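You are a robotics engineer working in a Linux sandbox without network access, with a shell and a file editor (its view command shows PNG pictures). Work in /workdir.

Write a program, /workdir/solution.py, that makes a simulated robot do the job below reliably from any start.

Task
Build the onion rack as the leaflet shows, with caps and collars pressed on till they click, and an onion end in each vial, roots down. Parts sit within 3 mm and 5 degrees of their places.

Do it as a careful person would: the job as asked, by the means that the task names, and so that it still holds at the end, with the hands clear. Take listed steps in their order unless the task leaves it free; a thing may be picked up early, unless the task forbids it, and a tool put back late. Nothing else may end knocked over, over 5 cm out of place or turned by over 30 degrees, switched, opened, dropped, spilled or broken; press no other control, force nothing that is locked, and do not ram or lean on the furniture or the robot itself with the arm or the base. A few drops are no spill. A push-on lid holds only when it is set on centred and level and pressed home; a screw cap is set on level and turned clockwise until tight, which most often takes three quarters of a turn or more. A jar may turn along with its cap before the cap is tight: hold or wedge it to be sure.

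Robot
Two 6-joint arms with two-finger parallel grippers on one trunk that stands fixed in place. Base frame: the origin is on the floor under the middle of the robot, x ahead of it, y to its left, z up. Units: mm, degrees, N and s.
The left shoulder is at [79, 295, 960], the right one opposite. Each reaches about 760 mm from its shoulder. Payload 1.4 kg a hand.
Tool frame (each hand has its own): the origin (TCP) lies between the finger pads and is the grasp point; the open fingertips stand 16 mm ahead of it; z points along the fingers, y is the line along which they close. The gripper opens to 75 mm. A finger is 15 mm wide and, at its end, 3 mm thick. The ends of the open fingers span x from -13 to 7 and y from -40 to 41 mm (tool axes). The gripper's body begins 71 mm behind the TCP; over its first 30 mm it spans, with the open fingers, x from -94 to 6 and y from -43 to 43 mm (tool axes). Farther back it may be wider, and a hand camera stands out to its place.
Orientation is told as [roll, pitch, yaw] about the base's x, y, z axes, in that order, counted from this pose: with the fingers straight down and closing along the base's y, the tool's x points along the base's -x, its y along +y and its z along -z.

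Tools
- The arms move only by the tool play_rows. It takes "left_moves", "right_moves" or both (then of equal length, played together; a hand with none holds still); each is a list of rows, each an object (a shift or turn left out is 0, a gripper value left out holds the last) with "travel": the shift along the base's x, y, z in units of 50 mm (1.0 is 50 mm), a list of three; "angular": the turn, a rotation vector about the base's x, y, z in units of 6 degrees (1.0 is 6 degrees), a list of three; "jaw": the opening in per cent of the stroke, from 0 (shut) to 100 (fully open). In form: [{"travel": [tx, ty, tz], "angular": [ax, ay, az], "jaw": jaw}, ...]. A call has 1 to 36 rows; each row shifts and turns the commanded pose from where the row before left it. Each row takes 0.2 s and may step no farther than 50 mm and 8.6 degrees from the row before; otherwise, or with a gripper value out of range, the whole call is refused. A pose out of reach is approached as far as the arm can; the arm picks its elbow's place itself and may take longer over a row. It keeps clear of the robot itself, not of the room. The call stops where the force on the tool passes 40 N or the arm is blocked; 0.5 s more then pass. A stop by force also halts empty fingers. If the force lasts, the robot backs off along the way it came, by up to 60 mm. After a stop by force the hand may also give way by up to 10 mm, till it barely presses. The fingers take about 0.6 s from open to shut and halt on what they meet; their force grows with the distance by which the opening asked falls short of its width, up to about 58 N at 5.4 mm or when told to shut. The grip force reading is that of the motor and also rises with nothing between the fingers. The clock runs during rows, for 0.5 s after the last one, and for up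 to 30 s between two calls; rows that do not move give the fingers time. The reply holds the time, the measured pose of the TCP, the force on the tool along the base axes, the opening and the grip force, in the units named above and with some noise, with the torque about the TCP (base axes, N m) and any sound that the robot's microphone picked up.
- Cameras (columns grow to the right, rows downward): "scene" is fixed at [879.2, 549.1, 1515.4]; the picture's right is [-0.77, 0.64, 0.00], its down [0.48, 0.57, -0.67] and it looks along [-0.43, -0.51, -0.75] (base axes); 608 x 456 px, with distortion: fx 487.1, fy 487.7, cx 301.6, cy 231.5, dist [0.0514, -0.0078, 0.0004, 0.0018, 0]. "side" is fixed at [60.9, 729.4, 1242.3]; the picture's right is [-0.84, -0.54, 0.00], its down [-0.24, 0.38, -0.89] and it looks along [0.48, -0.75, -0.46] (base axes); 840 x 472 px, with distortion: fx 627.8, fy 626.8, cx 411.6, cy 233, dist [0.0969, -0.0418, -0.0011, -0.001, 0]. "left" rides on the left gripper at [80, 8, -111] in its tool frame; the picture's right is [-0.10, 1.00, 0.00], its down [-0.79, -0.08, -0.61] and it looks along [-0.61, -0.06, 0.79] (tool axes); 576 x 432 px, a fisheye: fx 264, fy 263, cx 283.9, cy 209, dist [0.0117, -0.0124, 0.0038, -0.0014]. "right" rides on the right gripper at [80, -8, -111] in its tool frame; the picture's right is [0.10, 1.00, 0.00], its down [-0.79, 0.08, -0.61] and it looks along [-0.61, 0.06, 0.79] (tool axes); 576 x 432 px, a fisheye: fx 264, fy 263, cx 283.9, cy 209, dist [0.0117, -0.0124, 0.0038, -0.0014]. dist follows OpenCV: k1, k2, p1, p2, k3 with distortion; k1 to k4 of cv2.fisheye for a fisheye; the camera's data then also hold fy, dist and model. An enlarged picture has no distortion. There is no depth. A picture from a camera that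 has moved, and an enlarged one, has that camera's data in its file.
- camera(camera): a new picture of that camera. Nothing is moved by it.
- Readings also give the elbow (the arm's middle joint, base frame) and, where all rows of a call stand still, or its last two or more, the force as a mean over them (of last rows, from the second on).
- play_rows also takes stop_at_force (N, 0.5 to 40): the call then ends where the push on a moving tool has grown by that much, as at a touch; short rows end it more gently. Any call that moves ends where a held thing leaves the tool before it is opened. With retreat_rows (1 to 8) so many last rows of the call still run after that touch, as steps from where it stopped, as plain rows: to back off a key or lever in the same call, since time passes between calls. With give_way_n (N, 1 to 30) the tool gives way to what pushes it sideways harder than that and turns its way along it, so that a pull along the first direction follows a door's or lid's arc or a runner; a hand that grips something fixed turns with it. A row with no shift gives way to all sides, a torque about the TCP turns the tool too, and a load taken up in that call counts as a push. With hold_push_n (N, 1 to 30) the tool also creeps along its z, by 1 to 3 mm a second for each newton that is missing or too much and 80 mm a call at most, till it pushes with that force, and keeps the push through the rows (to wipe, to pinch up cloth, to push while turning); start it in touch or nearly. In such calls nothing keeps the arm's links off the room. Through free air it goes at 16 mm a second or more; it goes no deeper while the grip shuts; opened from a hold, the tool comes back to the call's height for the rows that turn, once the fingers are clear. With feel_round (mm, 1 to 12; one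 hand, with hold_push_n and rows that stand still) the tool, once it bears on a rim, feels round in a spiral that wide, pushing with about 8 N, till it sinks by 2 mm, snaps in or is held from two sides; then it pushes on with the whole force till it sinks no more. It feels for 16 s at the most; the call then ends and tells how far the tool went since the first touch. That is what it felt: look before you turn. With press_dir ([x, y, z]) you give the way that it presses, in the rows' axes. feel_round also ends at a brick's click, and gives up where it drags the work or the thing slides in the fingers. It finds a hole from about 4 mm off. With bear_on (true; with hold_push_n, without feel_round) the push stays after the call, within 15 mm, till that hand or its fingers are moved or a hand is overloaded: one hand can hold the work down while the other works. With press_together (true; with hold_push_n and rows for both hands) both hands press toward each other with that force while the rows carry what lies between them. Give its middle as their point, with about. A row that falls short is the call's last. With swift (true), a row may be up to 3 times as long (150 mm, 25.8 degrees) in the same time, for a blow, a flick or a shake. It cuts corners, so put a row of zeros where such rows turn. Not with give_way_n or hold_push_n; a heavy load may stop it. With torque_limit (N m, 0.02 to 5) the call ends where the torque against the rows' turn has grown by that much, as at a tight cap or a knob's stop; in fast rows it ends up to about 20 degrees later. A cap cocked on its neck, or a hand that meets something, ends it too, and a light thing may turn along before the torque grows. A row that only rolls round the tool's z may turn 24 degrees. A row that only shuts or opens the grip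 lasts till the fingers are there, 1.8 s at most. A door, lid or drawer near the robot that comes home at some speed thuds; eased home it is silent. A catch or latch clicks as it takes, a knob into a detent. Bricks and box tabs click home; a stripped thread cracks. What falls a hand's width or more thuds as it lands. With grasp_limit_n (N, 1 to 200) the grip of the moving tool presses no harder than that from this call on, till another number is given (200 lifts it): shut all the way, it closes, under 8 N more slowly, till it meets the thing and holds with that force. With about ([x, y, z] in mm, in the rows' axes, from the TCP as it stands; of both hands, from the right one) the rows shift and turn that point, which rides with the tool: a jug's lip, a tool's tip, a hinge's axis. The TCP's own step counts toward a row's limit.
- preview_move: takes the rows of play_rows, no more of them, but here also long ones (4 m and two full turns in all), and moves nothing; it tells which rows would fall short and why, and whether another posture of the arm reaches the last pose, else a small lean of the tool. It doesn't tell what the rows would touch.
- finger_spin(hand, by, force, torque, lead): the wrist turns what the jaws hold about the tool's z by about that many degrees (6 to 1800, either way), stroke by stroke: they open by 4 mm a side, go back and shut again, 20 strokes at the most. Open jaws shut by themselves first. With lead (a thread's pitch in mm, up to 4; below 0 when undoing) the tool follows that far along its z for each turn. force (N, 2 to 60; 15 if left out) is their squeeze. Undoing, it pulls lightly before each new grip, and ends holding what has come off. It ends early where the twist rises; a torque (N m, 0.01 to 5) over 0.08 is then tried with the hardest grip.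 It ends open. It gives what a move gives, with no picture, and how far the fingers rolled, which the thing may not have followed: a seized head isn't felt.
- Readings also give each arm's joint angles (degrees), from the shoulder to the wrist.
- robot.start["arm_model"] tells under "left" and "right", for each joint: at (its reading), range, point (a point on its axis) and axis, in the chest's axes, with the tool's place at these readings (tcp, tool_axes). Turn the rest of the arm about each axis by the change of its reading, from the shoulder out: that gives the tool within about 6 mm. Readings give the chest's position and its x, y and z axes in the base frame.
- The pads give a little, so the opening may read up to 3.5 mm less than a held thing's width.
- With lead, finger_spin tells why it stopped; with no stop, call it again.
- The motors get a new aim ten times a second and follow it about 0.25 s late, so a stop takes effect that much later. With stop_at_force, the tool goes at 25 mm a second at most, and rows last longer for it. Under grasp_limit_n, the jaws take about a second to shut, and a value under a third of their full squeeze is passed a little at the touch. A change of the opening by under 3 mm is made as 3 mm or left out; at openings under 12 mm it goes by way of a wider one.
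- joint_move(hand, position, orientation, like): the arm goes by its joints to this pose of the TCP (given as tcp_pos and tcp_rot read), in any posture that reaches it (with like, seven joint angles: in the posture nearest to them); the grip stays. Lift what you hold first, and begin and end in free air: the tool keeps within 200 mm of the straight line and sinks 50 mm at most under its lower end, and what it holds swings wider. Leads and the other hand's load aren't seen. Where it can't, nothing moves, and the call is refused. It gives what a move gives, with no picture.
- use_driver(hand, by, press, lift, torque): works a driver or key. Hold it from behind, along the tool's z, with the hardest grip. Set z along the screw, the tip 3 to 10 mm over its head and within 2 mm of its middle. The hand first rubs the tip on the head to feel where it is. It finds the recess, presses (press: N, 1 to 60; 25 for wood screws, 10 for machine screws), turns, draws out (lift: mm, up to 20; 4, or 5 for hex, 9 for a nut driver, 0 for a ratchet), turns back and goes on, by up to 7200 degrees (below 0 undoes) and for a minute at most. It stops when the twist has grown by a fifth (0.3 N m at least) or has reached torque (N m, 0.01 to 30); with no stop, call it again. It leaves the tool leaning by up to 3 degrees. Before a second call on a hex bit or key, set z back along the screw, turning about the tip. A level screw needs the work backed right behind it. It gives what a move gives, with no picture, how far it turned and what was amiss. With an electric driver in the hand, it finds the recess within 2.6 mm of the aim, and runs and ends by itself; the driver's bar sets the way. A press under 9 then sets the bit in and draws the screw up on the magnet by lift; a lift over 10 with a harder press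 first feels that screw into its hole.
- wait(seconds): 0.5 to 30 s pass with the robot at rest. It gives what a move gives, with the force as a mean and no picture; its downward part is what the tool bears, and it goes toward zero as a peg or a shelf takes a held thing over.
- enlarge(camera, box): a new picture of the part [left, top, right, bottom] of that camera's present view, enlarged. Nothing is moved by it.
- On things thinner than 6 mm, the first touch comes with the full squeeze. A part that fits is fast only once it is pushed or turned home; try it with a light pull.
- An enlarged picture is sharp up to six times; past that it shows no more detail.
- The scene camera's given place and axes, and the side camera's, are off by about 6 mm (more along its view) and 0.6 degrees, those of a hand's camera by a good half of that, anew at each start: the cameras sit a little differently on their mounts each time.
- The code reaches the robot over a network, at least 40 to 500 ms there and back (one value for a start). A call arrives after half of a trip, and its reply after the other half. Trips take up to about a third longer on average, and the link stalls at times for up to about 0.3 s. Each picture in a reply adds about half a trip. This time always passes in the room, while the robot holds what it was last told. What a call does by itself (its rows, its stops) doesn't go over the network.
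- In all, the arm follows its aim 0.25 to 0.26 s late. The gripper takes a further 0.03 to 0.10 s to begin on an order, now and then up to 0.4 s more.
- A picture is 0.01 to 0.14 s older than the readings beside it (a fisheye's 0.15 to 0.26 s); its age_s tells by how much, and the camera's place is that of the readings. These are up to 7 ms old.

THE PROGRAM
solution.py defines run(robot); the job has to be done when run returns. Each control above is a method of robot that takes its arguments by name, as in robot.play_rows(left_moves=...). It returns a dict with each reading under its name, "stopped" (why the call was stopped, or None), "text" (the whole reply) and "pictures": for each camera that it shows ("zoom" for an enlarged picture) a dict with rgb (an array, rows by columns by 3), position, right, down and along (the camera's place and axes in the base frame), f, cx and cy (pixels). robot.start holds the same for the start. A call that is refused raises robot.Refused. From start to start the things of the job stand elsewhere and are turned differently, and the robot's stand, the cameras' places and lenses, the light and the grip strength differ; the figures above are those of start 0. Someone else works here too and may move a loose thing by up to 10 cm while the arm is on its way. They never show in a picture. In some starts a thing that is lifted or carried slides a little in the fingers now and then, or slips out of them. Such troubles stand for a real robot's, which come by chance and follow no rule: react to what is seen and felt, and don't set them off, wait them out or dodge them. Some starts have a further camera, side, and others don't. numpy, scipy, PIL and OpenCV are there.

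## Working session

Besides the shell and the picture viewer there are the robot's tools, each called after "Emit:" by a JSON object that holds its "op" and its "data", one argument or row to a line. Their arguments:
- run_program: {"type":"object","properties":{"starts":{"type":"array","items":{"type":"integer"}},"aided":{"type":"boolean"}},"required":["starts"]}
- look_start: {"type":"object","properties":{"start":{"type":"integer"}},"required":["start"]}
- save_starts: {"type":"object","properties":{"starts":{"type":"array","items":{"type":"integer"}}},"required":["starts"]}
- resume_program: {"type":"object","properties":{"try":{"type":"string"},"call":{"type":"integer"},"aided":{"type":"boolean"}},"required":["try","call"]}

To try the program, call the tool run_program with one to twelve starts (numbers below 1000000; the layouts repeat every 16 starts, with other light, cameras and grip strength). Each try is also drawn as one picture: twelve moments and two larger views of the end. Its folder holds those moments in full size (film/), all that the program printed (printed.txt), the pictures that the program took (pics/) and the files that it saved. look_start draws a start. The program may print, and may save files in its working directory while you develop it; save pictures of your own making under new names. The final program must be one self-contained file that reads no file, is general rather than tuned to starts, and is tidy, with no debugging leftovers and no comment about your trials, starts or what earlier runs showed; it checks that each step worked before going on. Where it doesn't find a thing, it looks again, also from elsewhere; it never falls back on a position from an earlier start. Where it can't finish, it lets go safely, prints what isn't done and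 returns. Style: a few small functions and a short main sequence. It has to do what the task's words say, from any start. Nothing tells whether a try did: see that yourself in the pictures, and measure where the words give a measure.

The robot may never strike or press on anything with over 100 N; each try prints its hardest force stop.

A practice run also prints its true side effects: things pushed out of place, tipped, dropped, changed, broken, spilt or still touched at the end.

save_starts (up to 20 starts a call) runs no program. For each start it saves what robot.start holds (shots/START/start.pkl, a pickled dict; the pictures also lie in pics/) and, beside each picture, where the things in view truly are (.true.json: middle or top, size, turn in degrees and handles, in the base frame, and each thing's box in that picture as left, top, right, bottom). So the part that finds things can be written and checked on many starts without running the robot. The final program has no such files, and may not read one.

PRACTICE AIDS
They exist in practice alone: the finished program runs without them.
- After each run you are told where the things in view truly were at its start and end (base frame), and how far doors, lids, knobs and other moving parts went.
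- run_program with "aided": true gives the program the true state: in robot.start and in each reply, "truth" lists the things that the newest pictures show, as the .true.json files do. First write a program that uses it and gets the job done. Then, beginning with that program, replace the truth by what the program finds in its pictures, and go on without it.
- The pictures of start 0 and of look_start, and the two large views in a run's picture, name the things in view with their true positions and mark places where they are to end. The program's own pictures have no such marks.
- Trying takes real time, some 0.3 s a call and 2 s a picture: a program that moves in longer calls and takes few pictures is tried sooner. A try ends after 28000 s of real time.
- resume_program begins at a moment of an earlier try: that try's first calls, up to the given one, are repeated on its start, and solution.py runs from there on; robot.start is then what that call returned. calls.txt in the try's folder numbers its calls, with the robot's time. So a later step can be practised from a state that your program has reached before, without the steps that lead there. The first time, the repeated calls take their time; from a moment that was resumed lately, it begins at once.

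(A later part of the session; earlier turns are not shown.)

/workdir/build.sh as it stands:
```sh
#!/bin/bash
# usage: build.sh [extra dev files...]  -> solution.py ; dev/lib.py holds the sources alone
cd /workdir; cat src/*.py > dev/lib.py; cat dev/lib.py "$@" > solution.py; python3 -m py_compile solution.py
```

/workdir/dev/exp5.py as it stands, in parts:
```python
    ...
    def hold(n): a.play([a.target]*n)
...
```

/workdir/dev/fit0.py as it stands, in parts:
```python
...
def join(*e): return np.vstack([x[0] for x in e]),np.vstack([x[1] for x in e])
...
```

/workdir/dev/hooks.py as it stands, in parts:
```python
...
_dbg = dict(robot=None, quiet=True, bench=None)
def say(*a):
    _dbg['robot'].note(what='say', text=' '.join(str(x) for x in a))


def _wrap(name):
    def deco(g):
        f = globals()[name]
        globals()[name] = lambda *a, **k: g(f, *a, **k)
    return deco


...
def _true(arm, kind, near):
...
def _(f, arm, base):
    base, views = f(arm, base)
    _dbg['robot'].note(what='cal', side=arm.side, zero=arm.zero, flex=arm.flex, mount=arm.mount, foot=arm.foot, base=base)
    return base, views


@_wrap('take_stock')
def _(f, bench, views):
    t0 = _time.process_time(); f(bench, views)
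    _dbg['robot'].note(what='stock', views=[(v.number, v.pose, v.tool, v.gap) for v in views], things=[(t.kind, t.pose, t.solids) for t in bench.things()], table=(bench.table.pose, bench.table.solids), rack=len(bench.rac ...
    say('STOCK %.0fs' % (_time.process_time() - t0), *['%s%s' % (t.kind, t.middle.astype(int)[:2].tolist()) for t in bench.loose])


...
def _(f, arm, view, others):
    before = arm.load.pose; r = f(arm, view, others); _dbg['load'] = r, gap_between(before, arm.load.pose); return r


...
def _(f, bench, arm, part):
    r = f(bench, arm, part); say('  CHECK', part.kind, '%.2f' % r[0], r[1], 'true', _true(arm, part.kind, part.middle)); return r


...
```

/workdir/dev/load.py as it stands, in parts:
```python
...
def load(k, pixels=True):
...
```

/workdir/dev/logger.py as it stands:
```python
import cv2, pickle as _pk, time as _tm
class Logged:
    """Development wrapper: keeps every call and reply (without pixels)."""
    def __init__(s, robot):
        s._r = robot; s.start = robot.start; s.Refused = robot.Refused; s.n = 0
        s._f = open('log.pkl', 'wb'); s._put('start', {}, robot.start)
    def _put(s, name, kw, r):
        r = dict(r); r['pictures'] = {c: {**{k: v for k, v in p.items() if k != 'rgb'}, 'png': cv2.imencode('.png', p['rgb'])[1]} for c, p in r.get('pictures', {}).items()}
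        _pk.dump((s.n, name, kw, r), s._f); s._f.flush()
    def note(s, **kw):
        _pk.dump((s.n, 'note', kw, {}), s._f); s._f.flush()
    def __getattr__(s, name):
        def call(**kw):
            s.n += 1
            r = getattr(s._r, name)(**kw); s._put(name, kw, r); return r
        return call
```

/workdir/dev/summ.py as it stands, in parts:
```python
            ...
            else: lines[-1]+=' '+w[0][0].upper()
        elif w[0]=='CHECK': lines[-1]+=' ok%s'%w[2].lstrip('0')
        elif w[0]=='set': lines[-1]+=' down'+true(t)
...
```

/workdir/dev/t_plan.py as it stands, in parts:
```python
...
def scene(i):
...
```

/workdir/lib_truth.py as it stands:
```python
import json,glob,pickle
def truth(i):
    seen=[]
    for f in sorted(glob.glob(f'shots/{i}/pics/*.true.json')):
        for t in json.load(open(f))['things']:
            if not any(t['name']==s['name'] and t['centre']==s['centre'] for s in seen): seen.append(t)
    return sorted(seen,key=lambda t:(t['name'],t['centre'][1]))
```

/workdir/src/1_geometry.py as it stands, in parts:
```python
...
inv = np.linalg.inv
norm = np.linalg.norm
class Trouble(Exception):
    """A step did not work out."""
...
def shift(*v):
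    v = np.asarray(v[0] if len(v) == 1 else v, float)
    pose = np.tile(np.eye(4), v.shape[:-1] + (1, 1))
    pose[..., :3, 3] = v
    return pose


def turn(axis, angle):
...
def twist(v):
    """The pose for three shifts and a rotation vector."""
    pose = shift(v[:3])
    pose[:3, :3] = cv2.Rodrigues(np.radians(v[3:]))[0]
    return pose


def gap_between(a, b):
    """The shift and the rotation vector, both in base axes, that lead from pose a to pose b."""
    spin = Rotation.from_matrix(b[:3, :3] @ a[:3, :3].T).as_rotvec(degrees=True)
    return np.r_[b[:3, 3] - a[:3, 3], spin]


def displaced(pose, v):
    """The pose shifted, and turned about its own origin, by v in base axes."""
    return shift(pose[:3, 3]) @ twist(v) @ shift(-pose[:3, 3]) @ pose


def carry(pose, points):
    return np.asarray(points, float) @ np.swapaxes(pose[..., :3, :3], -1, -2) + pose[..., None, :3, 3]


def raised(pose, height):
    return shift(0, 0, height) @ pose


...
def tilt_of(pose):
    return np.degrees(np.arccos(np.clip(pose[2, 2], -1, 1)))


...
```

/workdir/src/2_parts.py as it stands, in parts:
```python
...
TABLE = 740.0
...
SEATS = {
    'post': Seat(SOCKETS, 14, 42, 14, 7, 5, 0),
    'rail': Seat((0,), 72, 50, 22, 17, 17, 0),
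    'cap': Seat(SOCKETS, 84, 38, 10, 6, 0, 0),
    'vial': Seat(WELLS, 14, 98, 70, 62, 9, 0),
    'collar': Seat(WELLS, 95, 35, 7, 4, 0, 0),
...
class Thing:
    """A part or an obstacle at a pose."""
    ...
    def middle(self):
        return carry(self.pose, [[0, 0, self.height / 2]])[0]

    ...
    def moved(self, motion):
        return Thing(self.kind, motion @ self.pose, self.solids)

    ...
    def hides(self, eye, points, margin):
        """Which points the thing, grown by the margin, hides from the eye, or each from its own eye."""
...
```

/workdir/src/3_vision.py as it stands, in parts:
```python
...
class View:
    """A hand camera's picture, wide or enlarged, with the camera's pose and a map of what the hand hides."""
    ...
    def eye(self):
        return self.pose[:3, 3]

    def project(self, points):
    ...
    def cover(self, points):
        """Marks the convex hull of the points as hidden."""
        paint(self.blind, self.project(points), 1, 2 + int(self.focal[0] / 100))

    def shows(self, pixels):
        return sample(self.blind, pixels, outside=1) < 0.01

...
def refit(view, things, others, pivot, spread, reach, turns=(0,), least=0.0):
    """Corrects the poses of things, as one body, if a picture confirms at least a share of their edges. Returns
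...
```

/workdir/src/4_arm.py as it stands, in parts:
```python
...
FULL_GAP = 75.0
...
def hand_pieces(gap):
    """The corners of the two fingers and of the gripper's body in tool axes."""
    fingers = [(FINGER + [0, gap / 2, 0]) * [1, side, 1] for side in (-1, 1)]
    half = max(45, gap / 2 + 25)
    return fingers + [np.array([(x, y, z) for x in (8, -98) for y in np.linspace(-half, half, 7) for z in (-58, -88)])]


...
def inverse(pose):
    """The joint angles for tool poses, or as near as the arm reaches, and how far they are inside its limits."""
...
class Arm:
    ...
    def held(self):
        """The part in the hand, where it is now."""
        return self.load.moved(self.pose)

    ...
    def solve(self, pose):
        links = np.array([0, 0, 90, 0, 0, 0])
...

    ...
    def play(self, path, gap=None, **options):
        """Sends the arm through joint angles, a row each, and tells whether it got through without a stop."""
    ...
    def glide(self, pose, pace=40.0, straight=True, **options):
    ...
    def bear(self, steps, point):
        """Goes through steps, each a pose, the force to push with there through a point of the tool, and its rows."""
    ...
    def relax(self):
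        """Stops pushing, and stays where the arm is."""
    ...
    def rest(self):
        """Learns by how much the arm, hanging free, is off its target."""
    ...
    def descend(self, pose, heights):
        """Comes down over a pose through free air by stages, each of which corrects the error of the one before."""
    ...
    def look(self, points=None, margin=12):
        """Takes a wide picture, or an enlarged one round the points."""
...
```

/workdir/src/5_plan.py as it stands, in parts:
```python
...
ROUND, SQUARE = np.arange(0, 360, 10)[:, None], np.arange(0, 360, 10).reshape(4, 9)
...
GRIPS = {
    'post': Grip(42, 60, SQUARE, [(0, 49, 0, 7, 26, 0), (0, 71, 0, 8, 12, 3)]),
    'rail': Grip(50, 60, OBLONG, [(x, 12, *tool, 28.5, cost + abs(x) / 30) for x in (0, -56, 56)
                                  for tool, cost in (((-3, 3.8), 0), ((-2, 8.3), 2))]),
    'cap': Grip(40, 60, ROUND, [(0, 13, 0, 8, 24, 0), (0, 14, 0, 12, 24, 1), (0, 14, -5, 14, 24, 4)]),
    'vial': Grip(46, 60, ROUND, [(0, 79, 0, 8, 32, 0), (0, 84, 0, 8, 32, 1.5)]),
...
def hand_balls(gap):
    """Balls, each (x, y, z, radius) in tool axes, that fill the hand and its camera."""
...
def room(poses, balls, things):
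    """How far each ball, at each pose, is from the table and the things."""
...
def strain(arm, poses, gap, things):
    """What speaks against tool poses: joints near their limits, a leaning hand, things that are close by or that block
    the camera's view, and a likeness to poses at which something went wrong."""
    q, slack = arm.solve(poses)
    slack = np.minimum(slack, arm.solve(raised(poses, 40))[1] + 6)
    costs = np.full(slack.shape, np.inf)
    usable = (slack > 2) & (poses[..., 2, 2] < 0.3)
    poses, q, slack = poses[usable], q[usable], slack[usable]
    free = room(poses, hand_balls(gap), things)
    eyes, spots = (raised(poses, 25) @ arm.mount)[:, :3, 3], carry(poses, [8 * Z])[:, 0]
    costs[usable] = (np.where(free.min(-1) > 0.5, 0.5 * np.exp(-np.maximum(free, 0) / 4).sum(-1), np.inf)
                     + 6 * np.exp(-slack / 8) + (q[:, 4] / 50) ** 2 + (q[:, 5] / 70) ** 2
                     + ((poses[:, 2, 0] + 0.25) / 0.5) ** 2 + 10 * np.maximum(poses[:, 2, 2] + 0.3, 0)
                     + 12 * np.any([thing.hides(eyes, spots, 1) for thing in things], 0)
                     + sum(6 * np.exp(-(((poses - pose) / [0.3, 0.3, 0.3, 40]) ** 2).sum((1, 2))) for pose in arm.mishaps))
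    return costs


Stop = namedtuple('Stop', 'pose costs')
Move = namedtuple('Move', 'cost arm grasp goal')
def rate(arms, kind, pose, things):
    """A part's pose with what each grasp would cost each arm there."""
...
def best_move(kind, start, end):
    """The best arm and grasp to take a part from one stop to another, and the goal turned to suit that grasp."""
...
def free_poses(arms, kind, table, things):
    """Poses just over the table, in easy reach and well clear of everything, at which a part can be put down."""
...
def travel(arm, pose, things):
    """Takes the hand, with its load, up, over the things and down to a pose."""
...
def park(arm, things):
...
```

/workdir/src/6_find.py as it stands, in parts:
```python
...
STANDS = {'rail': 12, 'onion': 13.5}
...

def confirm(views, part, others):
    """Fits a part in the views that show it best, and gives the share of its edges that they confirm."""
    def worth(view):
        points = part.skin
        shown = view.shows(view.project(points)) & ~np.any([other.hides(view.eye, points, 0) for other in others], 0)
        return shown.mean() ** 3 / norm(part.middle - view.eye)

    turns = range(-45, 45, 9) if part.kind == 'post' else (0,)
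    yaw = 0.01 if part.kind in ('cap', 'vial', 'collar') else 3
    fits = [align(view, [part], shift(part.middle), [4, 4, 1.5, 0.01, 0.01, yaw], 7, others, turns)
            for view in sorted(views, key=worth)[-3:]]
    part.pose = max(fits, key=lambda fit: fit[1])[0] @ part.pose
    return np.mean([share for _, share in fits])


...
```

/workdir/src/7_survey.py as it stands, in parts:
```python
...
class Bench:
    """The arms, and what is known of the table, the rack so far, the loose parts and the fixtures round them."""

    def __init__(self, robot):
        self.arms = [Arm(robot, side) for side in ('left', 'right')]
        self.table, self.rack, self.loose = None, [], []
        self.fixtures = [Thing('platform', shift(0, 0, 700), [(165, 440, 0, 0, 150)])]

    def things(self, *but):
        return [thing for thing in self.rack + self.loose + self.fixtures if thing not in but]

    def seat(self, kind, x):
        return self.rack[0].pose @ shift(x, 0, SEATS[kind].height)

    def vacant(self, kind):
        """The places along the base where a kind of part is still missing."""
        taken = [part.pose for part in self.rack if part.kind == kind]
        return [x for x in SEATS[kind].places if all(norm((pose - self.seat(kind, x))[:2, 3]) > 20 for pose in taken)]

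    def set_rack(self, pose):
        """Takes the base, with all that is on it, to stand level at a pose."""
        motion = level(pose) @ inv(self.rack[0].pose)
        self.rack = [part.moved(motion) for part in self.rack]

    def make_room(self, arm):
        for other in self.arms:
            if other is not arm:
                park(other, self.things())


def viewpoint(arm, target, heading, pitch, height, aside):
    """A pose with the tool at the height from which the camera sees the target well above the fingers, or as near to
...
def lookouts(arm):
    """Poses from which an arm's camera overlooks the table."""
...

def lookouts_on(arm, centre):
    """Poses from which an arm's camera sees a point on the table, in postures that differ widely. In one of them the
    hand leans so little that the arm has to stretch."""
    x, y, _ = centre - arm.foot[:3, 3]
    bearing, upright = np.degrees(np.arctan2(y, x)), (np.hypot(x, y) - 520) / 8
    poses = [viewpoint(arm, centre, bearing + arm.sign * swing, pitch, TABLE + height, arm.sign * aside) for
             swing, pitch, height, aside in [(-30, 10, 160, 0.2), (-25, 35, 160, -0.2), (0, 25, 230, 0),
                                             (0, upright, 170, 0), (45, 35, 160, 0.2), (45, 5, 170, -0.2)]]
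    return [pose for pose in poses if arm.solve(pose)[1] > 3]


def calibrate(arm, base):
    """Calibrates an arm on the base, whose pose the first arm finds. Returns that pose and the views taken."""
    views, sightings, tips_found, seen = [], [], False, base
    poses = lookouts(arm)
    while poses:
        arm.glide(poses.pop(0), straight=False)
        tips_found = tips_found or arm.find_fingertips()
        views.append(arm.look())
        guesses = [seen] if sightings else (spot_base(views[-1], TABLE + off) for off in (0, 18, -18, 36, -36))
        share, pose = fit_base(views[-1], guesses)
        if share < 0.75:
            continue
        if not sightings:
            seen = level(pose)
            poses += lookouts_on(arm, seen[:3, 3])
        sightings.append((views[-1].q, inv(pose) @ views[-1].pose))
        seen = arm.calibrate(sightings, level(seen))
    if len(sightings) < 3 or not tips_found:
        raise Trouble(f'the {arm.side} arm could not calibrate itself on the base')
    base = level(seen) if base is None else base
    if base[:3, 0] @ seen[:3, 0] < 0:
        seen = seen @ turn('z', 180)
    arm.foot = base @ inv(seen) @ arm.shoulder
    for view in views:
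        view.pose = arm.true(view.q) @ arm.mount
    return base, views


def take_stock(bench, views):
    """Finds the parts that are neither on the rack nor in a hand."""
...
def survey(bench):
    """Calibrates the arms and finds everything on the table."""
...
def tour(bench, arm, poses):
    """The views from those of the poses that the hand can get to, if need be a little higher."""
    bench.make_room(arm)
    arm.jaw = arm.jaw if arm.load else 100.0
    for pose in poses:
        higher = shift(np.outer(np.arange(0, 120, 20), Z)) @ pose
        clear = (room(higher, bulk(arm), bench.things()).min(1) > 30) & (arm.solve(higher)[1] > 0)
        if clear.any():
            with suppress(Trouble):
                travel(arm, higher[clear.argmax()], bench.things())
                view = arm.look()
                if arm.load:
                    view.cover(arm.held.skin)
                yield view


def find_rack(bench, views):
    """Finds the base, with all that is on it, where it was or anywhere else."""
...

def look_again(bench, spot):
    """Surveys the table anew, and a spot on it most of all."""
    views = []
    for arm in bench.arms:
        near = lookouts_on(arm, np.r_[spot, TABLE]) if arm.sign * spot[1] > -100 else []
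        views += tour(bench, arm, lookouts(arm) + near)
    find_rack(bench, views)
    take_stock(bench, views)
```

```bash
cd /workdir && cat > src/8_handle.py <<'E'


# ---------------------------------------------------------------- handling parts

SEEN = 0.4  # the share of its edges by which a thing counts as seen


def look_round(arm, things):
    return arm.look(None if things[0].kind == 'rail' else np.vstack([thing.skin for thing in things]))


def lift(arm, height):
    arm.glide(raised(arm.pose, height), 10)
    arm.rest()


def attainable(arm, pose, things):
    return arm.solve(pose)[1] > -2 and room(pose, hand_balls(arm.gap), things).min() > -4


def line_up(bench, arm, part, grasp):
    """Brings the open fingers down round a loose part, and looks at it twice on the way."""
    others = bench.things(part)
    yaw = 0.01 if GRIPS[part.kind].headings is ROUND and tilt_of(part.pose) < 45 else 4
    flat = part.kind in STANDS and room(part.pose @ grasp, hand_balls(0), []).min() < 4
    travel(arm, raised(part.pose @ grasp, 45), bench.things())
    for heights, reach, turns in ([22], 12, yaws_of(part)), ([9, -3 * flat], 3, [0]):
        view = look_round(arm, [part])
        if refit(view, [part], others, shift(part.middle), [6, 6, 2, 0.3, 0.3, yaw], reach, turns, SEEN) < SEEN:
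            raise Trouble(f'the {part.kind} is not where it was seen')
        if not attainable(arm, raised(part.pose @ grasp, 2), others):
            raise Trouble(f'the {part.kind} cannot be gripped as planned')
        arm.descend(part.pose @ grasp, heights)


def pick(bench, arm, part, grasp):
    """Grips a loose part and lifts it."""
    grip = GRIPS[part.kind]
    bench.make_room(arm)
    arm.jaw = 100 * grip.gap / FULL_GAP
    line_up(bench, arm, part, grasp)
    error = gap_between(np.eye(4), inv(arm.pose) @ part.pose @ grasp)
    arm.play([arm.target] * 6, gap=0, grasp_limit_n=grip.force)
    if all(abs(arm.gap + 1.5 - hold[4]) > 3.5 for hold in grip.holds):
        arm.play([arm.target] * 2, gap=grip.gap)
        lift(arm, 35)
        raise Trouble(f'the fingers did not close properly on the {part.kind}')
    arm.load = Thing(part.kind, twist(error * [1, 0, 1, 0, 1, 0]) @ inv(grasp))
    bench.loose.remove(part)
    lift(arm, 30)


def release(arm):
    arm.relax()
    kind, arm.load = arm.load.kind, None
    arm.play([arm.target] * 2, gap=GRIPS[kind].gap)
    lift(arm, 35)


def look_at_load(arm, view, others):
    """Corrects the load's pose in the hand from a picture, and tells whether it is seen. It turns most easily about
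    the line of the grip."""
    tool = view.pose @ inv(arm.mount)
    part, pivot = arm.load.moved(tool), tool @ shift(0, 0, 8) @ turn('x', 90)
    swing = 35 if part.kind == 'rail' else 20
    share = refit(view, [part], others, pivot, [3, 3, 1, 1, 1, 2], 7, range(-swing, swing + 1, 5), SEEN)
    arm.load.pose = inv(tool) @ part.pose
    return share >= SEEN


def tool_for(arm, goal, height=0, aside=(0, 0, 0), spin=(0, 0, 0)):
    """The tool's pose that has the load's foot at a height over its goal, moved aside and turned about that foot."""
    return displaced(raised(goal, height), np.r_[aside, spin]) @ inv(arm.load.pose)


def set_down(bench, arm, goal):
    """Puts the load down on the table, under a pose just over it."""
    travel(arm, tool_for(arm, goal, 25), bench.things())
    look_at_load(arm, look_round(arm, [arm.held]), bench.things())
    arm.descend(tool_for(arm, goal), [10, 3])
    arm.rest()
    arm.bear([(tool_for(arm, goal, -3), -1 * Z, 4)], np.zeros(3))
    bench.loose.append(Thing(arm.load.kind, raised(goal, -3)))
    release(arm)


def put_away(bench, arm):
    """Puts the load down wherever that is easiest."""
    kind, grip = arm.load.kind, GRIPS[arm.load.kind]
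    poses = np.reshape(free_poses([arm], kind, bench.table, bench.things()), (-1, 1, 4, 4))
    poses = (poses @ turn('z', grip.headings[:, 0] - grip.headings[0, 0])).reshape(-1, 4, 4)
    costs = strain(arm, raised(poses, 3) @ inv(arm.load.pose), grip.gap, bench.things()) if len(poses) else []
    if not np.isfinite(costs).any():
        raise Trouble(f'there is no room to put the {kind} down')
    bench.make_room(arm)
    set_down(bench, arm, poses[costs.argmin()])


def sight(bench, arm, goal, reach):
    """Corrects what is known of the load and of the rack by a look at both. Returns where the goal, which is given in
    the base's axes, then lies."""
    kind, seat = arm.load.kind, SEATS[arm.load.kind]
    mouth = Thing('mouth', raised(bench.rack[0].pose @ goal, seat.mouth), [(28, 28, 0, -10, 0)])
    view = look_round(arm, [arm.held, mouth])
    if not look_at_load(arm, view, bench.rack):
        raise Trouble(f'the {kind} is not in the hand as it was gripped')
    if kind == 'onion':
        view = look_round(arm, [mouth])
    if refit(view, bench.rack, [arm.held], shift(mouth.pose[:3, 3]), [4, 4, 3, 0.5, 0.5, 1], reach, least=SEEN) < SEEN:
        raise Trouble('the rack is not where it was seen')
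    place = bench.rack[0].pose @ goal
    if not attainable(arm, tool_for(arm, place, max(0, seat.free - 3)), bench.things()):
        raise Trouble(f'the {kind} cannot be put in as it now sits in the hand')
    return place


def height_over(arm, goal):
    """How far the load's highest end is over its goal."""
    return (arm.held.skin - Thing(arm.load.kind, goal).skin)[:, 2].max()


def way_in(arm, goal, attempt):
    """The level direction in which the load's foot is drawn into its hole, or zeros if it is to go straight down."""
    if arm.load.kind in ('rail', 'cap', 'onion'):
        return np.zeros(3)
    way = turn('z', (0, 0, 40, -40)[attempt])[:3, :3] @ (arm.foot - goal)[:3, 3] * [1, 1, 0]
    if arm.load.kind == 'post':
        way = max((goal[:3, :3] @ [a, b, 0] for a in (-1, 1) for b in (-1, 1)), key=way.dot) * [1, 1, 0]
    return way / norm(way)


def slanted(arm, goal, way, height):
    """The tool's pose that has the load's foot at a height, a little short of its hole, with its leading edge dipped."""
    return tool_for(arm, goal, height, -7 * way, 8 * np.cross(Z, way))


def enter(arm, goal, way):
    """Lowers the load's foot into the mouth of its hole. A dipped edge is drawn against the hole's wall first."""
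    seat = SEATS[arm.load.kind]
    start = slanted(arm, goal, way, seat.mouth)
    arm.descend(start, [9, 4.5])
    arm.rest()
    if way.any():
        steps = [(start, -2 * Z, 4), (raised(shift(7 * way) @ start, -1), 2 * way - 2.5 * Z, 6),
                 (tool_for(arm, goal, seat.mouth - 3), 1.5 * way - 2.5 * Z, 5)]
    else:
        steps = [(raised(start, -3), 0 * Z, 3)]
    arm.bear(steps + [(tool_for(arm, goal, max(0, seat.mouth - 12)), -2 * Z, 4)], arm.load.pose[:3, 3])
    return height_over(arm, goal) < seat.entered


def sink(arm, goal):
    """Lowers a part that has entered its hole, and rocks it about the hole's mouth if it catches."""
    seat = SEATS[arm.load.kind]
    mouth = shift(goal[:3, 3] + (seat.mouth - 6) * Z)
    for rock in 0, 2, 3.5:
        steps, height = [], height_over(arm, goal)
        if rock:
            for angle in np.arange(20) * 40:
                cone = twist(np.r_[0, 0, 0, min(1, angle / 360) * rock * turn('z', angle)[:3, 0]])
                steps.append((mouth @ cone @ inv(mouth) @ tool_for(arm, goal, height - 3), -2.5 * Z, 1))
        elif height > seat.drop + 25:
            steps.append((tool_for(arm, goal, seat.drop + 14), 0 * Z, 10))
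        push = 0 if seat.drop else -2
        arm.bear(steps + [(tool_for(arm, goal, seat.drop + 2), push * Z, 5)], arm.load.pose[:3, 3])
        if height_over(arm, goal) < seat.free:
            return True
    return False


def press(arm, goal):
    """Presses the load home, harder and harder until it clicks."""
    foot, pose = arm.load.pose[:3, 3], arm.pose
    for force in 12, 19, 26, 32:
        if arm.clicks or not arm.bear([(pose, -force * Z, 4), (pose, -force * Z, 2)], foot):
            break
    arm.bear([(pose, -2 * Z, 5)], foot)
    return arm.clicks > 0


def check_seat(bench, arm, part):
    """Looks at a part that has been put in. Counts it to the rack or, if it stands proud, to the loose parts."""
    place = inv(bench.rack[0].pose) @ part.pose
    for spread, reach in ([0.5, 0.5, 4, 2, 2, 0.5], 8), ([3, 3, 8, 5, 5, 2], 20):
        view = look_round(arm, [part])
        refit(view, bench.rack, [part], shift(part.middle), [3, 3, 2, 0.5, 0.5, 1], 5, least=SEEN)
        part.pose = bench.rack[0].pose @ place
        seen = Thing(part.kind, part.pose)
        share = refit(view, [seen], bench.rack, shift(part.pose[:3, 3]), spread, reach)
        if share > 0.55 and abs(seen.middle[2] - part.middle[2]) < (6 if part.kind == 'onion' else 3):
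            return bench.rack.append(part)
        lift(arm, 20)
    if share < 0.65:
        raise Trouble(f'the {part.kind} is not to be seen in its place')
    bench.loose.append(seen)


def insert(bench, arm, goal):
    """Sets the load into its place on the rack and lets go of it."""
    kind, seat, place = arm.load.kind, SEATS[arm.load.kind], goal
    goal = inv(bench.rack[0].pose) @ goal
    arm.clicks = 0
    travel(arm, slanted(arm, place, way_in(arm, place, 0), seat.hover), bench.things())
    for attempt in range(4):
        way = way_in(arm, place, attempt)
        if attempt:
            arm.glide(slanted(arm, place, way, seat.hover), 10)
        place = sight(bench, arm, goal, 10)
        arm.descend(slanted(arm, place, way, seat.mouth), [(seat.hover - seat.mouth) / 2 + 1])
        place = sight(bench, arm, goal, 4)
        if (enter(arm, place, way) or arm.clicks) and (sink if seat.free else press)(arm, place):
            release(arm)
            part = Thing(kind, place)
            return check_seat(bench, arm, part) if seat.free else bench.rack.append(part)
        arm.relax()
        lift(arm, seat.mouth + 16 - height_over(arm, place))
    raise Trouble(f'the {kind} does not go into its place')
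E
cat > src/9_job.py <<'E'


# ---------------------------------------------------------------- the job

DETOUR = 8
QUARTERS = [(450, 250), (450, -300), (620, -200), (620, 150)]


def plan(bench, kind):
    """The easiest next move for a loose part of a kind: the part, the move, and whether it ends on the rack. If no
    grasp suits both where the part lies and where it belongs, it is first put down elsewhere."""
    arms, things, drop = bench.arms, bench.things(), SEATS[kind].drop
    starts = {part: rate(arms, kind, part.pose, bench.things(part)) for part in bench.loose if part.kind == kind}
    if not starts:
        raise Trouble(f'no loose {kind} is to be seen')
    ends = [rate(arms, kind, raised(bench.seat(kind, x), drop), things) for x in bench.vacant(kind)]
    options = []
    for (part, start), end in product(starts.items(), ends):
        move = best_move(kind, start, end)
        options.append((move.cost, part, move._replace(goal=raised(move.goal, -drop)), True))
    if min(option[0] for option in options) > 3 * DETOUR:
        for pose in free_poses(arms, kind, bench.table, things):
            stop = rate(arms, kind, pose, things)
            onward = min(best_move(kind, stop, end).cost for end in ends)
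            for part, start in starts.items():
                move = best_move(kind, start, stop)
                options.append((move.cost + onward + DETOUR, part, move, False))
    cost, *choice = min(options, key=lambda option: option[0])
    if not np.isfinite(cost):
        raise Trouble(f'no hand can take the next {kind} to its place')
    return choice


def advance(bench, kind):
    """Makes the next move with a part of a kind, and remembers the tool's pose if that goes wrong."""
    bench.set_rack(bench.rack[0].pose)
    part, move, final = plan(bench, kind)
    pose = part.pose @ move.grasp
    try:
        pick(bench, move.arm, part, move.grasp)
        pose = move.goal @ move.grasp
        (insert if final else set_down)(bench, move.arm, move.goal)
    except Trouble:
        move.arm.mishaps.append(pose)
        bench.focus = pose[:2, 3]
        raise


def empty_hands(bench):
    for arm in bench.arms:
        if arm.load:
            put_away(bench, arm)


def install(bench, kind):
    """Puts all parts of a kind onto the rack. After each mishap it looks round again."""
    for attempt in range(6 + 3 * len(SEATS[kind].places)):
        try:
            if bench.focus is not None:
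                look_again(bench, kind)
                empty_hands(bench)
            if bench.vacant(kind):
                advance(bench, kind)
            if not bench.vacant(kind):
                return
        except Trouble as trouble:
            print(f'Looking again: {trouble}.')
            if bench.focus is None:
                bench.focus = QUARTERS[attempt % 4]
    raise Trouble(f'not every {kind} could be put in')


def run(robot):
    bench = Bench(robot)
    try:
        survey(bench)
        for kind in SEATS:
            install(bench, kind)
        print('The rack is built.')
    except (Trouble, robot.Refused) as trouble:
        missing = [f'{len(bench.vacant(kind))} x {kind}' for kind in SEATS if bench.vacant(kind)]
        print(f'Not done, because {trouble}. Still to be put in: {", ".join(missing)}.')
        with suppress(Trouble, robot.Refused):
            empty_hands(bench)
    for arm in bench.arms:
        with suppress(Trouble, robot.Refused):
            park(arm, bench.things())
E
python3 - <<'E'
def sub(path, old, new, count=1):
    s=open(path).read()
    assert s.count(old)>=1, (path, old[:50])
    open(path,'w').write(s.replace(old,new,count))
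p='/workdir/src/7_survey.py'
sub(p,'''    """The arms, and what is known of the table, the rack so far, the loose parts and the fixtures round them."""
''','''    """The arms, and what is known of the table, the rack so far, the loose parts and the fixtures round them. After a
    mishap, the focus is the spot that needs another look."""
''')
sub(p,"self.table, self.rack, self.loose = None, [], []","self.table, self.focus, self.rack, self.loose = None, None, [], []")
s=open(p).read()
a=s.index('def look_again(')
s=s[:a]+'''def look_again(bench, kind):
    """Surveys the table anew, and its focus most of all. A part of the kind may have slid into its place unseen."""
    views, spot, bench.focus = [], np.r_[bench.focus, TABLE], None
    for arm in bench.arms:
        views += tour(bench, arm, lookouts(arm) + (lookouts_on(arm, spot) if arm.sign * spot[1] > -100 else []))
    if not views:
        raise Trouble('the hands cannot get to where they see the table')
    find_rack(bench, views)
    for x in bench.vacant(kind) if SEATS[kind].free else []:
        part = Thing(kind, bench.seat(kind, x))
        if confirm(views, part, bench.rack) > 0.65 and norm((part.pose - bench.seat(kind, x))[:3, 3]) < 7:
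            bench.rack.append(Thing(kind, bench.seat(kind, x)))
    take_stock(bench, views)
'''
open(p,'w').write(s)
p='/workdir/src/6_find.py'
sub(p,"""    turns = range(-45, 45, 9) if part.kind == 'post' else (0,)
""","")
sub(p,"7, others, turns)","7, others, yaws_of(part))")
sub(p,'''def confirm(''','''def yaws_of(part):
    """The turns at which to look for a part. A post's colours tell nothing about its turn."""
    return range(-45, 45, 9) if part.kind == 'post' else [0]


def confirm(''')
# hooks
p='/workdir/dev/hooks.py'
sub(p,"foot=arm.foot, base=base)","foot=arm.foot, base=base, offset=arm.offset)\n    say('CAL', arm.side, 'zero', arm.zero, 'offset', gap_between(np.eye(4), arm.offset), 'foot', gap_between(arm.shoulder, arm.foot), 'shares', np.round(_dbg.pop('bases', []), 2).tolist())")
sub(p,"@_wrap('take_stock')","""@_wrap('fit_base')
def _(f, *a):
    r = f(*a); _dbg.setdefault('bases', []).append(r[0]); return r


@_wrap('take_stock')""")
sub(p,"say('STOCK %.0fs' % (_time.process_time() - t0),","say('STOCK %.0fs' % (_time.process_time() - t0), 'base', bench.rack[0].middle, np.round(_dbg.pop('bases', []), 2).tolist(), 'rack', len(bench.rack),")
sub(p,"_dbg['load'] = r, gap_between(before, arm.load.pose)","_dbg['load'] = _dbg['last'][0], gap_between(before, arm.load.pose)")
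sub(p,"""    r = f(bench, arm, part); say('  CHECK', part.kind, '%.2f' % r[0], r[1], 'true', _true(arm, part.kind, part.middle)); return r""",
"""    n = arm.robot.n
    try:
        f(bench, arm, part)
    finally:
        say('  CHECK', part.kind, '%.2f' % _dbg['last'][0], _dbg['last'][1], 'true', _true(arm, part.kind, part.middle), 'calls', arm.robot.n - n, 'ok' if part in bench.rack else 'REJECTED')""")
sub('/workdir/dev/summ.py',"lines[-1]+=' ok%s'%w[2].lstrip('0')","lines[-1]+=' %s%s'%('ok' if t.endswith('calls 1 ok') else '!'+w[-1],w[2].lstrip('0'))")
E
cd /workdir && ./build.sh dev/logger.py dev/hooks.py && awk 'length>120' src/*.py | cut -c1-60
```

```text
        usual = inverse(np.array([tool_pose([x, self.sign * 
                     + sum(6 * np.exp(-(((poses - pose) / [0
        yield sum(cv2.filter2D(layer, -1, kernel, borderType
    """The tool's pose that has the load's foot at a height,
```

```bash
cd /workdir && python3 - <<'E'
def sub(path, old, new, count=1):
    s=open(path).read()
    assert s.count(old)>=1, (path, old[:50])
    open(path,'w').write(s.replace(old,new,count))
p='/workdir/src/7_survey.py'
sub(p,"""    arm.jaw = arm.jaw if arm.load else 100.0
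    for pose in poses:""","""    for pose in poses:""")
sub(p,"""                if arm.load:
                    view.cover(arm.held.skin)
                yield view""","""                if arm.load:
                    view.cover(arm.held.skin)
                else:
                    arm.jaw = 100.0
                yield view""")
p='/workdir/src/5_plan.py'
s=open(p).read()
a=s.index("    q, slack = arm.solve(poses)\n    slack = np.minimum"); b=s.index('Stop = namedtuple')
s=s[:a]+'''    costs = np.full(len(poses), np.inf)
    usable = np.flatnonzero((inverse(inv(arm.foot) @ poses)[1] > -30) & (poses[:, 2, 2] < 0.3))
    q, slack = arm.solve(poses[usable])
    slack = np.minimum(slack, arm.solve(raised(poses[usable], 40))[1] + 6)
    usable, q, slack = (values[slack > 2] for values in (usable, q, slack))
    poses = poses[usable]
    free = room(poses, hand_balls(gap), things)
    eyes, spots = (raised(poses, 25) @ arm.mount)[:, :3, 3], carry(poses, [8 * Z])[:, 0]
    unlike = [(((poses - pose) / [0.3, 0.3, 0.3, 40]) ** 2).sum((1, 2)) for pose in arm.mishaps]
    costs[usable] = (np.where(free.min(-1) > 0.5, 0.5 * np.exp(-np.maximum(free, 0) / 4).sum(-1), np.inf)
                     + 6 * np.exp(-slack / 8) + (q[:, 4] / 50) ** 2 + (q[:, 5] / 70) ** 2
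                     + ((poses[:, 2, 0] + 0.25) / 0.5) ** 2 + 10 * np.maximum(poses[:, 2, 2] + 0.3, 0)
                     + 12 * np.any([thing.hides(eyes, spots, 1) for thing in things], 0)
                     + 6 * np.exp(np.negative(unlike)).sum(0))
    return costs


'''+s[b:]
open(p,'w').write(s)
E
./build.sh dev/logger.py dev/hooks.py; cd dev; export OMP_NUM_THREADS=1 OPENBLAS_NUM_THREADS=1; python3 -m cProfile -s cumtime t_plan.py 0 2>&1 | head -24 | cut -c1-420
```

```text
0 |post r0(27/15>4/15) l2(-88/11>4/11) |rail l26(-14/42>-3/42) |cap l2(15/18>-25/18) l15(-1/54>-45/54) |vial r4(47/20>24/21) l4(-14/20>-35/20) l4(6/27>-35/27) r7(58/57>4/57) |collar r1(14/18>25/18) l2(-43/20>-25/21) |onion r11(23/0>-5/90) r13(23/0>-15/90) r14(23/3>-5/93) r22(23/3>-35/93) 13.1s
         1322861 function calls (1304450 primitive calls) in 14.216 seconds

   Ordered by: cumulative time

   ncalls  tottime  percall  cumtime  percall filename:lineno(function)
    545/1    0.008    0.000   14.223   14.223 {built-in method builtins.exec}
        1    0.001    0.001   14.223   14.223 t_plan.py:1(<module>)
       15    0.002    0.000   13.107    0.874 lib.py:1421(plan)
       76    0.089    0.001   12.950    0.170 lib.py:753(rate)
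      152    0.144    0.001   12.393    0.082 lib.py:729(strain)
     5110    7.085    0.001    9.120    0.002 lib.py:157(distance)
      152    0.102    0.001    8.895    0.059 lib.py:703(room)
       73    0.006    0.000    2.596    0.036 __init__.py:1(<module>)
    11062    2.109    0.000    2.141    0.000 lib.py:68(carry)
      304    0.147    0.000    1.956    0.006 lib.py:537(solve)
     1370    0.696    0.001    1.175    0.001 lib.py:465(inverse)
    670/2    0.006    0.000    1.080    0.540 <frozen importlib._bootstrap>:1349(_find_and_load)
    668/2    0.004    0.000    1.080    0.540 <frozen importlib._bootstrap>:1304(_find_and_load_unlocked)
    640/2    0.003    0.000    1.080    0.540 <frozen importlib._bootstrap>:911(_load_unlocked)
    524/2    0.002    0.000    1.080    0.540 <frozen importlib._bootstrap_external>:1017(exec_module)
   1587/6    0.005    0.000    1.079    0.180 <frozen importlib._bootstrap>:480(_call_with_frames_removed)
        1    0.000    0.000    1.077    1.077 dbg.py:1(<module>)
        1    0.000    0.000    0.992    0.992 lib.py:1(<module>)
```

```bash
cd /workdir/dev; export OMP_NUM_THREADS=1 OPENBLAS_NUM_THREADS=1; (timeout 560 python3 t_plan.py 1 2 3 4 5 6 7 8 > /tmp/p1.txt &  timeout 560 python3 t_plan.py 9 10 11 12 13 14 15 > /tmp/p2.txt; wait); cat /tmp/p1.txt /tmp/p2.txt | sed -E 's/\(-?[0-9]+\/(-?[0-9]+)>-?[0-9]+\/(-?[0-9]+)\)/@\2/g' | cut -c1-330
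```

```text
1 |post r0@11 l4@51 |rail r1@24 |cap l2@15 l4@42 |vial l4@18 l4@18 r4@27 r6@39 |collar r1@15 r1@20 |onion r8@74 r10@74 r10@78 r12@74 20.5s
2 |post l0@18 l10@54 |rail r1@18 |cap l2@20 l5@54 |vial r4@18 l4@24 l4@29 r6@38 |collar l2@24 r2@2 |onion r13@87 r15@90 r19@90 *r4@21 l10@72 35.7s
3 |post r0@11 l1@29 |rail r2@27 |cap l2@20 l6@54 |vial r4@18 l4@24 r4@27 r6@42 |collar r1@15 r1@18 |onion *r3@21 l9@72 *r3@21 l9@72 *r4@21 l10@72 *r4@24 l10@72 86.2s
4 |post l0@15 l4@51 |rail r1@15 |cap l2@18 r4@33 |vial l4@15 l4@24 r4@27 r5@33 |collar l2@33 r3@0 |onion r10@83 r12@83 r13@87 r16@83 16.5s
5 |post r0@15 l1@24 |rail r17@42 |cap l2@24 l5@51 |vial l4@27 l5@33 l6@38 l7@45 |collar r2@20 r2@29 |onion *r3@18 r8@74 *r3@18 r8@72 *r3@18 r9@74 *r3@21 l10@72 95.7s
6 |post r0@15 l1@15 |rail r1@24 |cap l2@18 r4@42 |vial l4@15 r4@18 r4@29 r5@38 |collar l1@18 r2@15 |onion r9@83 r10@83 r10@83 r12@87 16.9s
7 |post l0@11 l3@24 |rail r5@29 |cap l2@18 l4@42 |vial l4@18 l4@18 l4@2 l5@29 |collar r1@15 r2@11 |onion r10@93 r12@93 r17@90 r18@90 17.6s
8 |post l0@15 r0@15 |rail r2@27 |cap l2@18 l6@51 |vial r4@20 l4@21 l4@27 r6@48 |collar r2@21 r2@27 |onion *r3@18 r8@74 *r3@21 l9@72 *r3@18 r9@72 *r3@21 l10@72 91.9s
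9 |post l0@15 l10@66 |rail l2@24 |cap l2@15 l2@27 |vial l3@2 l4@2 r5@33 l6@15 |collar r1@18 r2@18 |onion r7@81 r8@81 r10@81 r11@81 25.0s
10 |post r0@18 l1@15 |rail r1@20 |cap l2@20 r17@24 |vial r4@18 l4@18 l4@20 r6@42 |collar l1@18 r2@6 |onion r8@74 r9@74 r9@74 r11@78 19.8s
11 |post r1@27 l2@24 |rail r6@33 |cap l2@20 l3@9 |vial l3@2 l4@2 l4@2 l4@18 |collar r1@15 r2@9 |onion r7@81 r8@81 r10@81 r10@81 21.8s
12 |post r0@15 l0@15 |rail r2@27 |cap l3@15 l4@48 |vial l4@18 l4@24 r4@29 r6@45 |collar r1@18 r2@29 |onion r7@78 r8@78 r9@78 r10@81 15.7s
13 |post l1@24 l5@63 |rail r11@36 |cap l3@33 l5@51 |vial l4@27 l5@33 l5@38 l8@45 |collar r1@15 r2@18 |onion r17@93 *r3@18 l9@74 *r3@18 l10@72 *r3@18 l10@72 72.2s
14 |post r0@15 l0@15 |rail r4@29 |cap l3@29 *l2@11 r2@21 |vial r4@18 l4@18 l4@20 r7@51 |collar r2@11 r2@9 |onion r8@81 r9@81 r11@83 r12@81 20.8s
15 |post r0@15 l0@24 |rail r3@29 |cap l2@21 l4@45 |vial l4@20 l4@24 r5@29 r6@38 |collar r1@15 r2@9 |onion r11@87 r13@87 r16@90 *r4@24 l10@72 31.9s
```

```bash
cd /workdir/dev; export OMP_NUM_THREADS=1 OPENBLAS_NUM_THREADS=1; cat > t33.py <<'E'
from t_plan import *
for i in range(16):
    b=scene(i); c=b.rack[0].pose[:3,3]; out=[]
    for arm in b.arms:
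        P=lookouts_on(arm,c); pic=arm.reply['pictures'][arm.side]; o=[]
        for p in P:
            v=View(pic); v.pose=p@arm.mount
            for piece in hand_pieces(75): v.cover(carry(p,piece))
            o.append('%d:%d'%(arm.solve(p)[0][2],100*v.shows(v.project(b.rack[0].skin)).mean()))
        out.append(' '.join(o))
    print(i,c[:2].astype(int),' | '.join(out))
E
python3 t33.py
```

```text
0 [530 -42] 35:83 81:98 82:100 39:83 30:100 47:94 | 48:90 94:97 95:100 52:74 55:100 48:98
1 [424 -93] 48:75 94:98 95:100 52:82 55:100 48:98 | 96:85 122:98 120:100 82:57 94:100 87:97
2 [ 457 -144] 36:87 75:98 77:100 37:85 29:100 48:92 | 94:87 120:98 118:100 79:59 92:100 84:96
3 [ 483 -128] 34:86 73:98 74:100 34:85 30:100 48:91 | 83:89 114:98 112:100 72:66 84:100 73:96
4 [ 420 -120] 34:71 90:96 90:100 46:88 44:100 47:94 | 101:90 124:97 122:100 86:50 98:100 93:96
5 [553 -55] 34:91 71:98 73:100 33:82 30:100 47:91 | 37:83 90:98 91:100 48:75 46:100 48:94
6 [451 -42] 58:72 99:97 99:100 56:81 63:100 47:100 | 80:87 111:98 110:100 69:68 80:100 69:96
7 [459  18] 72:89 107:98 106:100 64:70 74:100 60:95 | 63:71 102:97 102:100 58:78 66:100 48:100
8 [515 -61] 34:83 81:98 82:100 40:82 31:100 48:94 | 61:87 100:98 101:100 57:71 65:100 47:96
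9 [410  12] 85:76 115:98 114:100 73:65 85:100 75:100 | 80:78 111:98 110:100 68:68 81:100 69:100
10 [451 -95] 35:71 89:96 90:100 46:89 43:100 48:94 | 89:91 117:97 116:100 75:63 88:100 80:95
11 [396  55] 97:69 122:97 120:100 82:60 95:100 88:100 | 72:87 106:98 106:100 63:70 74:100 59:96
12 [506 -56] 35:80 84:98 85:100 43:83 29:100 48:95 | 64:87 102:98 102:100 58:72 67:100 49:95
13 [ 514 -100] 36:91 71:98 73:100 35:82 30:100 48:91 | 69:83 105:98 104:100 62:74 71:100 55:99
14 [462 -95] 35:75 86:97 87:100 44:85 37:100 48:94 | 86:91 115:97 114:100 73:64 85:100 76:95
15 [ 449 -111] 35:85 85:98 86:100 44:77 34:100 48:96 | 92:79 119:97 117:100 78:60 91:100 83:100
```

```bash
cd /workdir && python3 - <<'E'
p='/workdir/src/7_survey.py'
s=open(p).read()
a=s.index('def lookouts_on('); b=s.index('def calibrate(')
s=s[:a]+'''def lookouts_on(arm, centre):
    """Poses from which an arm's camera sees a point on the table, in postures that differ widely, one of them with the
    elbow nearly straight."""
    way = (centre - arm.foot[:3, 3]) * [1, 1, 0]
    bearing = np.degrees(np.arctan2(way[1], way[0]))
    poses = [viewpoint(arm, centre, bearing + arm.sign * swing, pitch, TABLE + height, arm.sign * aside) for
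             swing, pitch, height, aside in [(-30, 10, 160, 0.2), (-25, 35, 160, -0.2), (0, 25, 230, 0),
                                             (45, 35, 160, 0.2), (45, 5, 170, -0.2)]]
    poses.insert(3, viewpoint(arm, centre + 0.3 * way, bearing, max(-3, (norm(way) - 490) / 6), TABLE + 170, 0))
    return [pose for pose in poses if arm.solve(pose)[1] > 3]


'''+s[b:]
open(p,'w').write(s)
E
./build.sh dev/logger.py dev/hooks.py; cd dev; export OMP_NUM_THREADS=1 OPENBLAS_NUM_THREADS=1; python3 t33.py | awk '{print $1, $(NF-9), $(NF-2)}' | tr '\n' ';'
```

```text
0 29:95 41:91;1 41:86 62:90;2 29:96 61:91;3 31:96 62:85;4 33:88 61:91;5 31:96 36:92;6 45:86 61:78;7 56:83 48:86;8 30:94 47:89;9 62:80 61:78;10 34:89 62:87;11 62:84 55:83;12 31:94 50:89;13 29:96 53:79;14 32:91 62:85;15 32:94 62:89;
```

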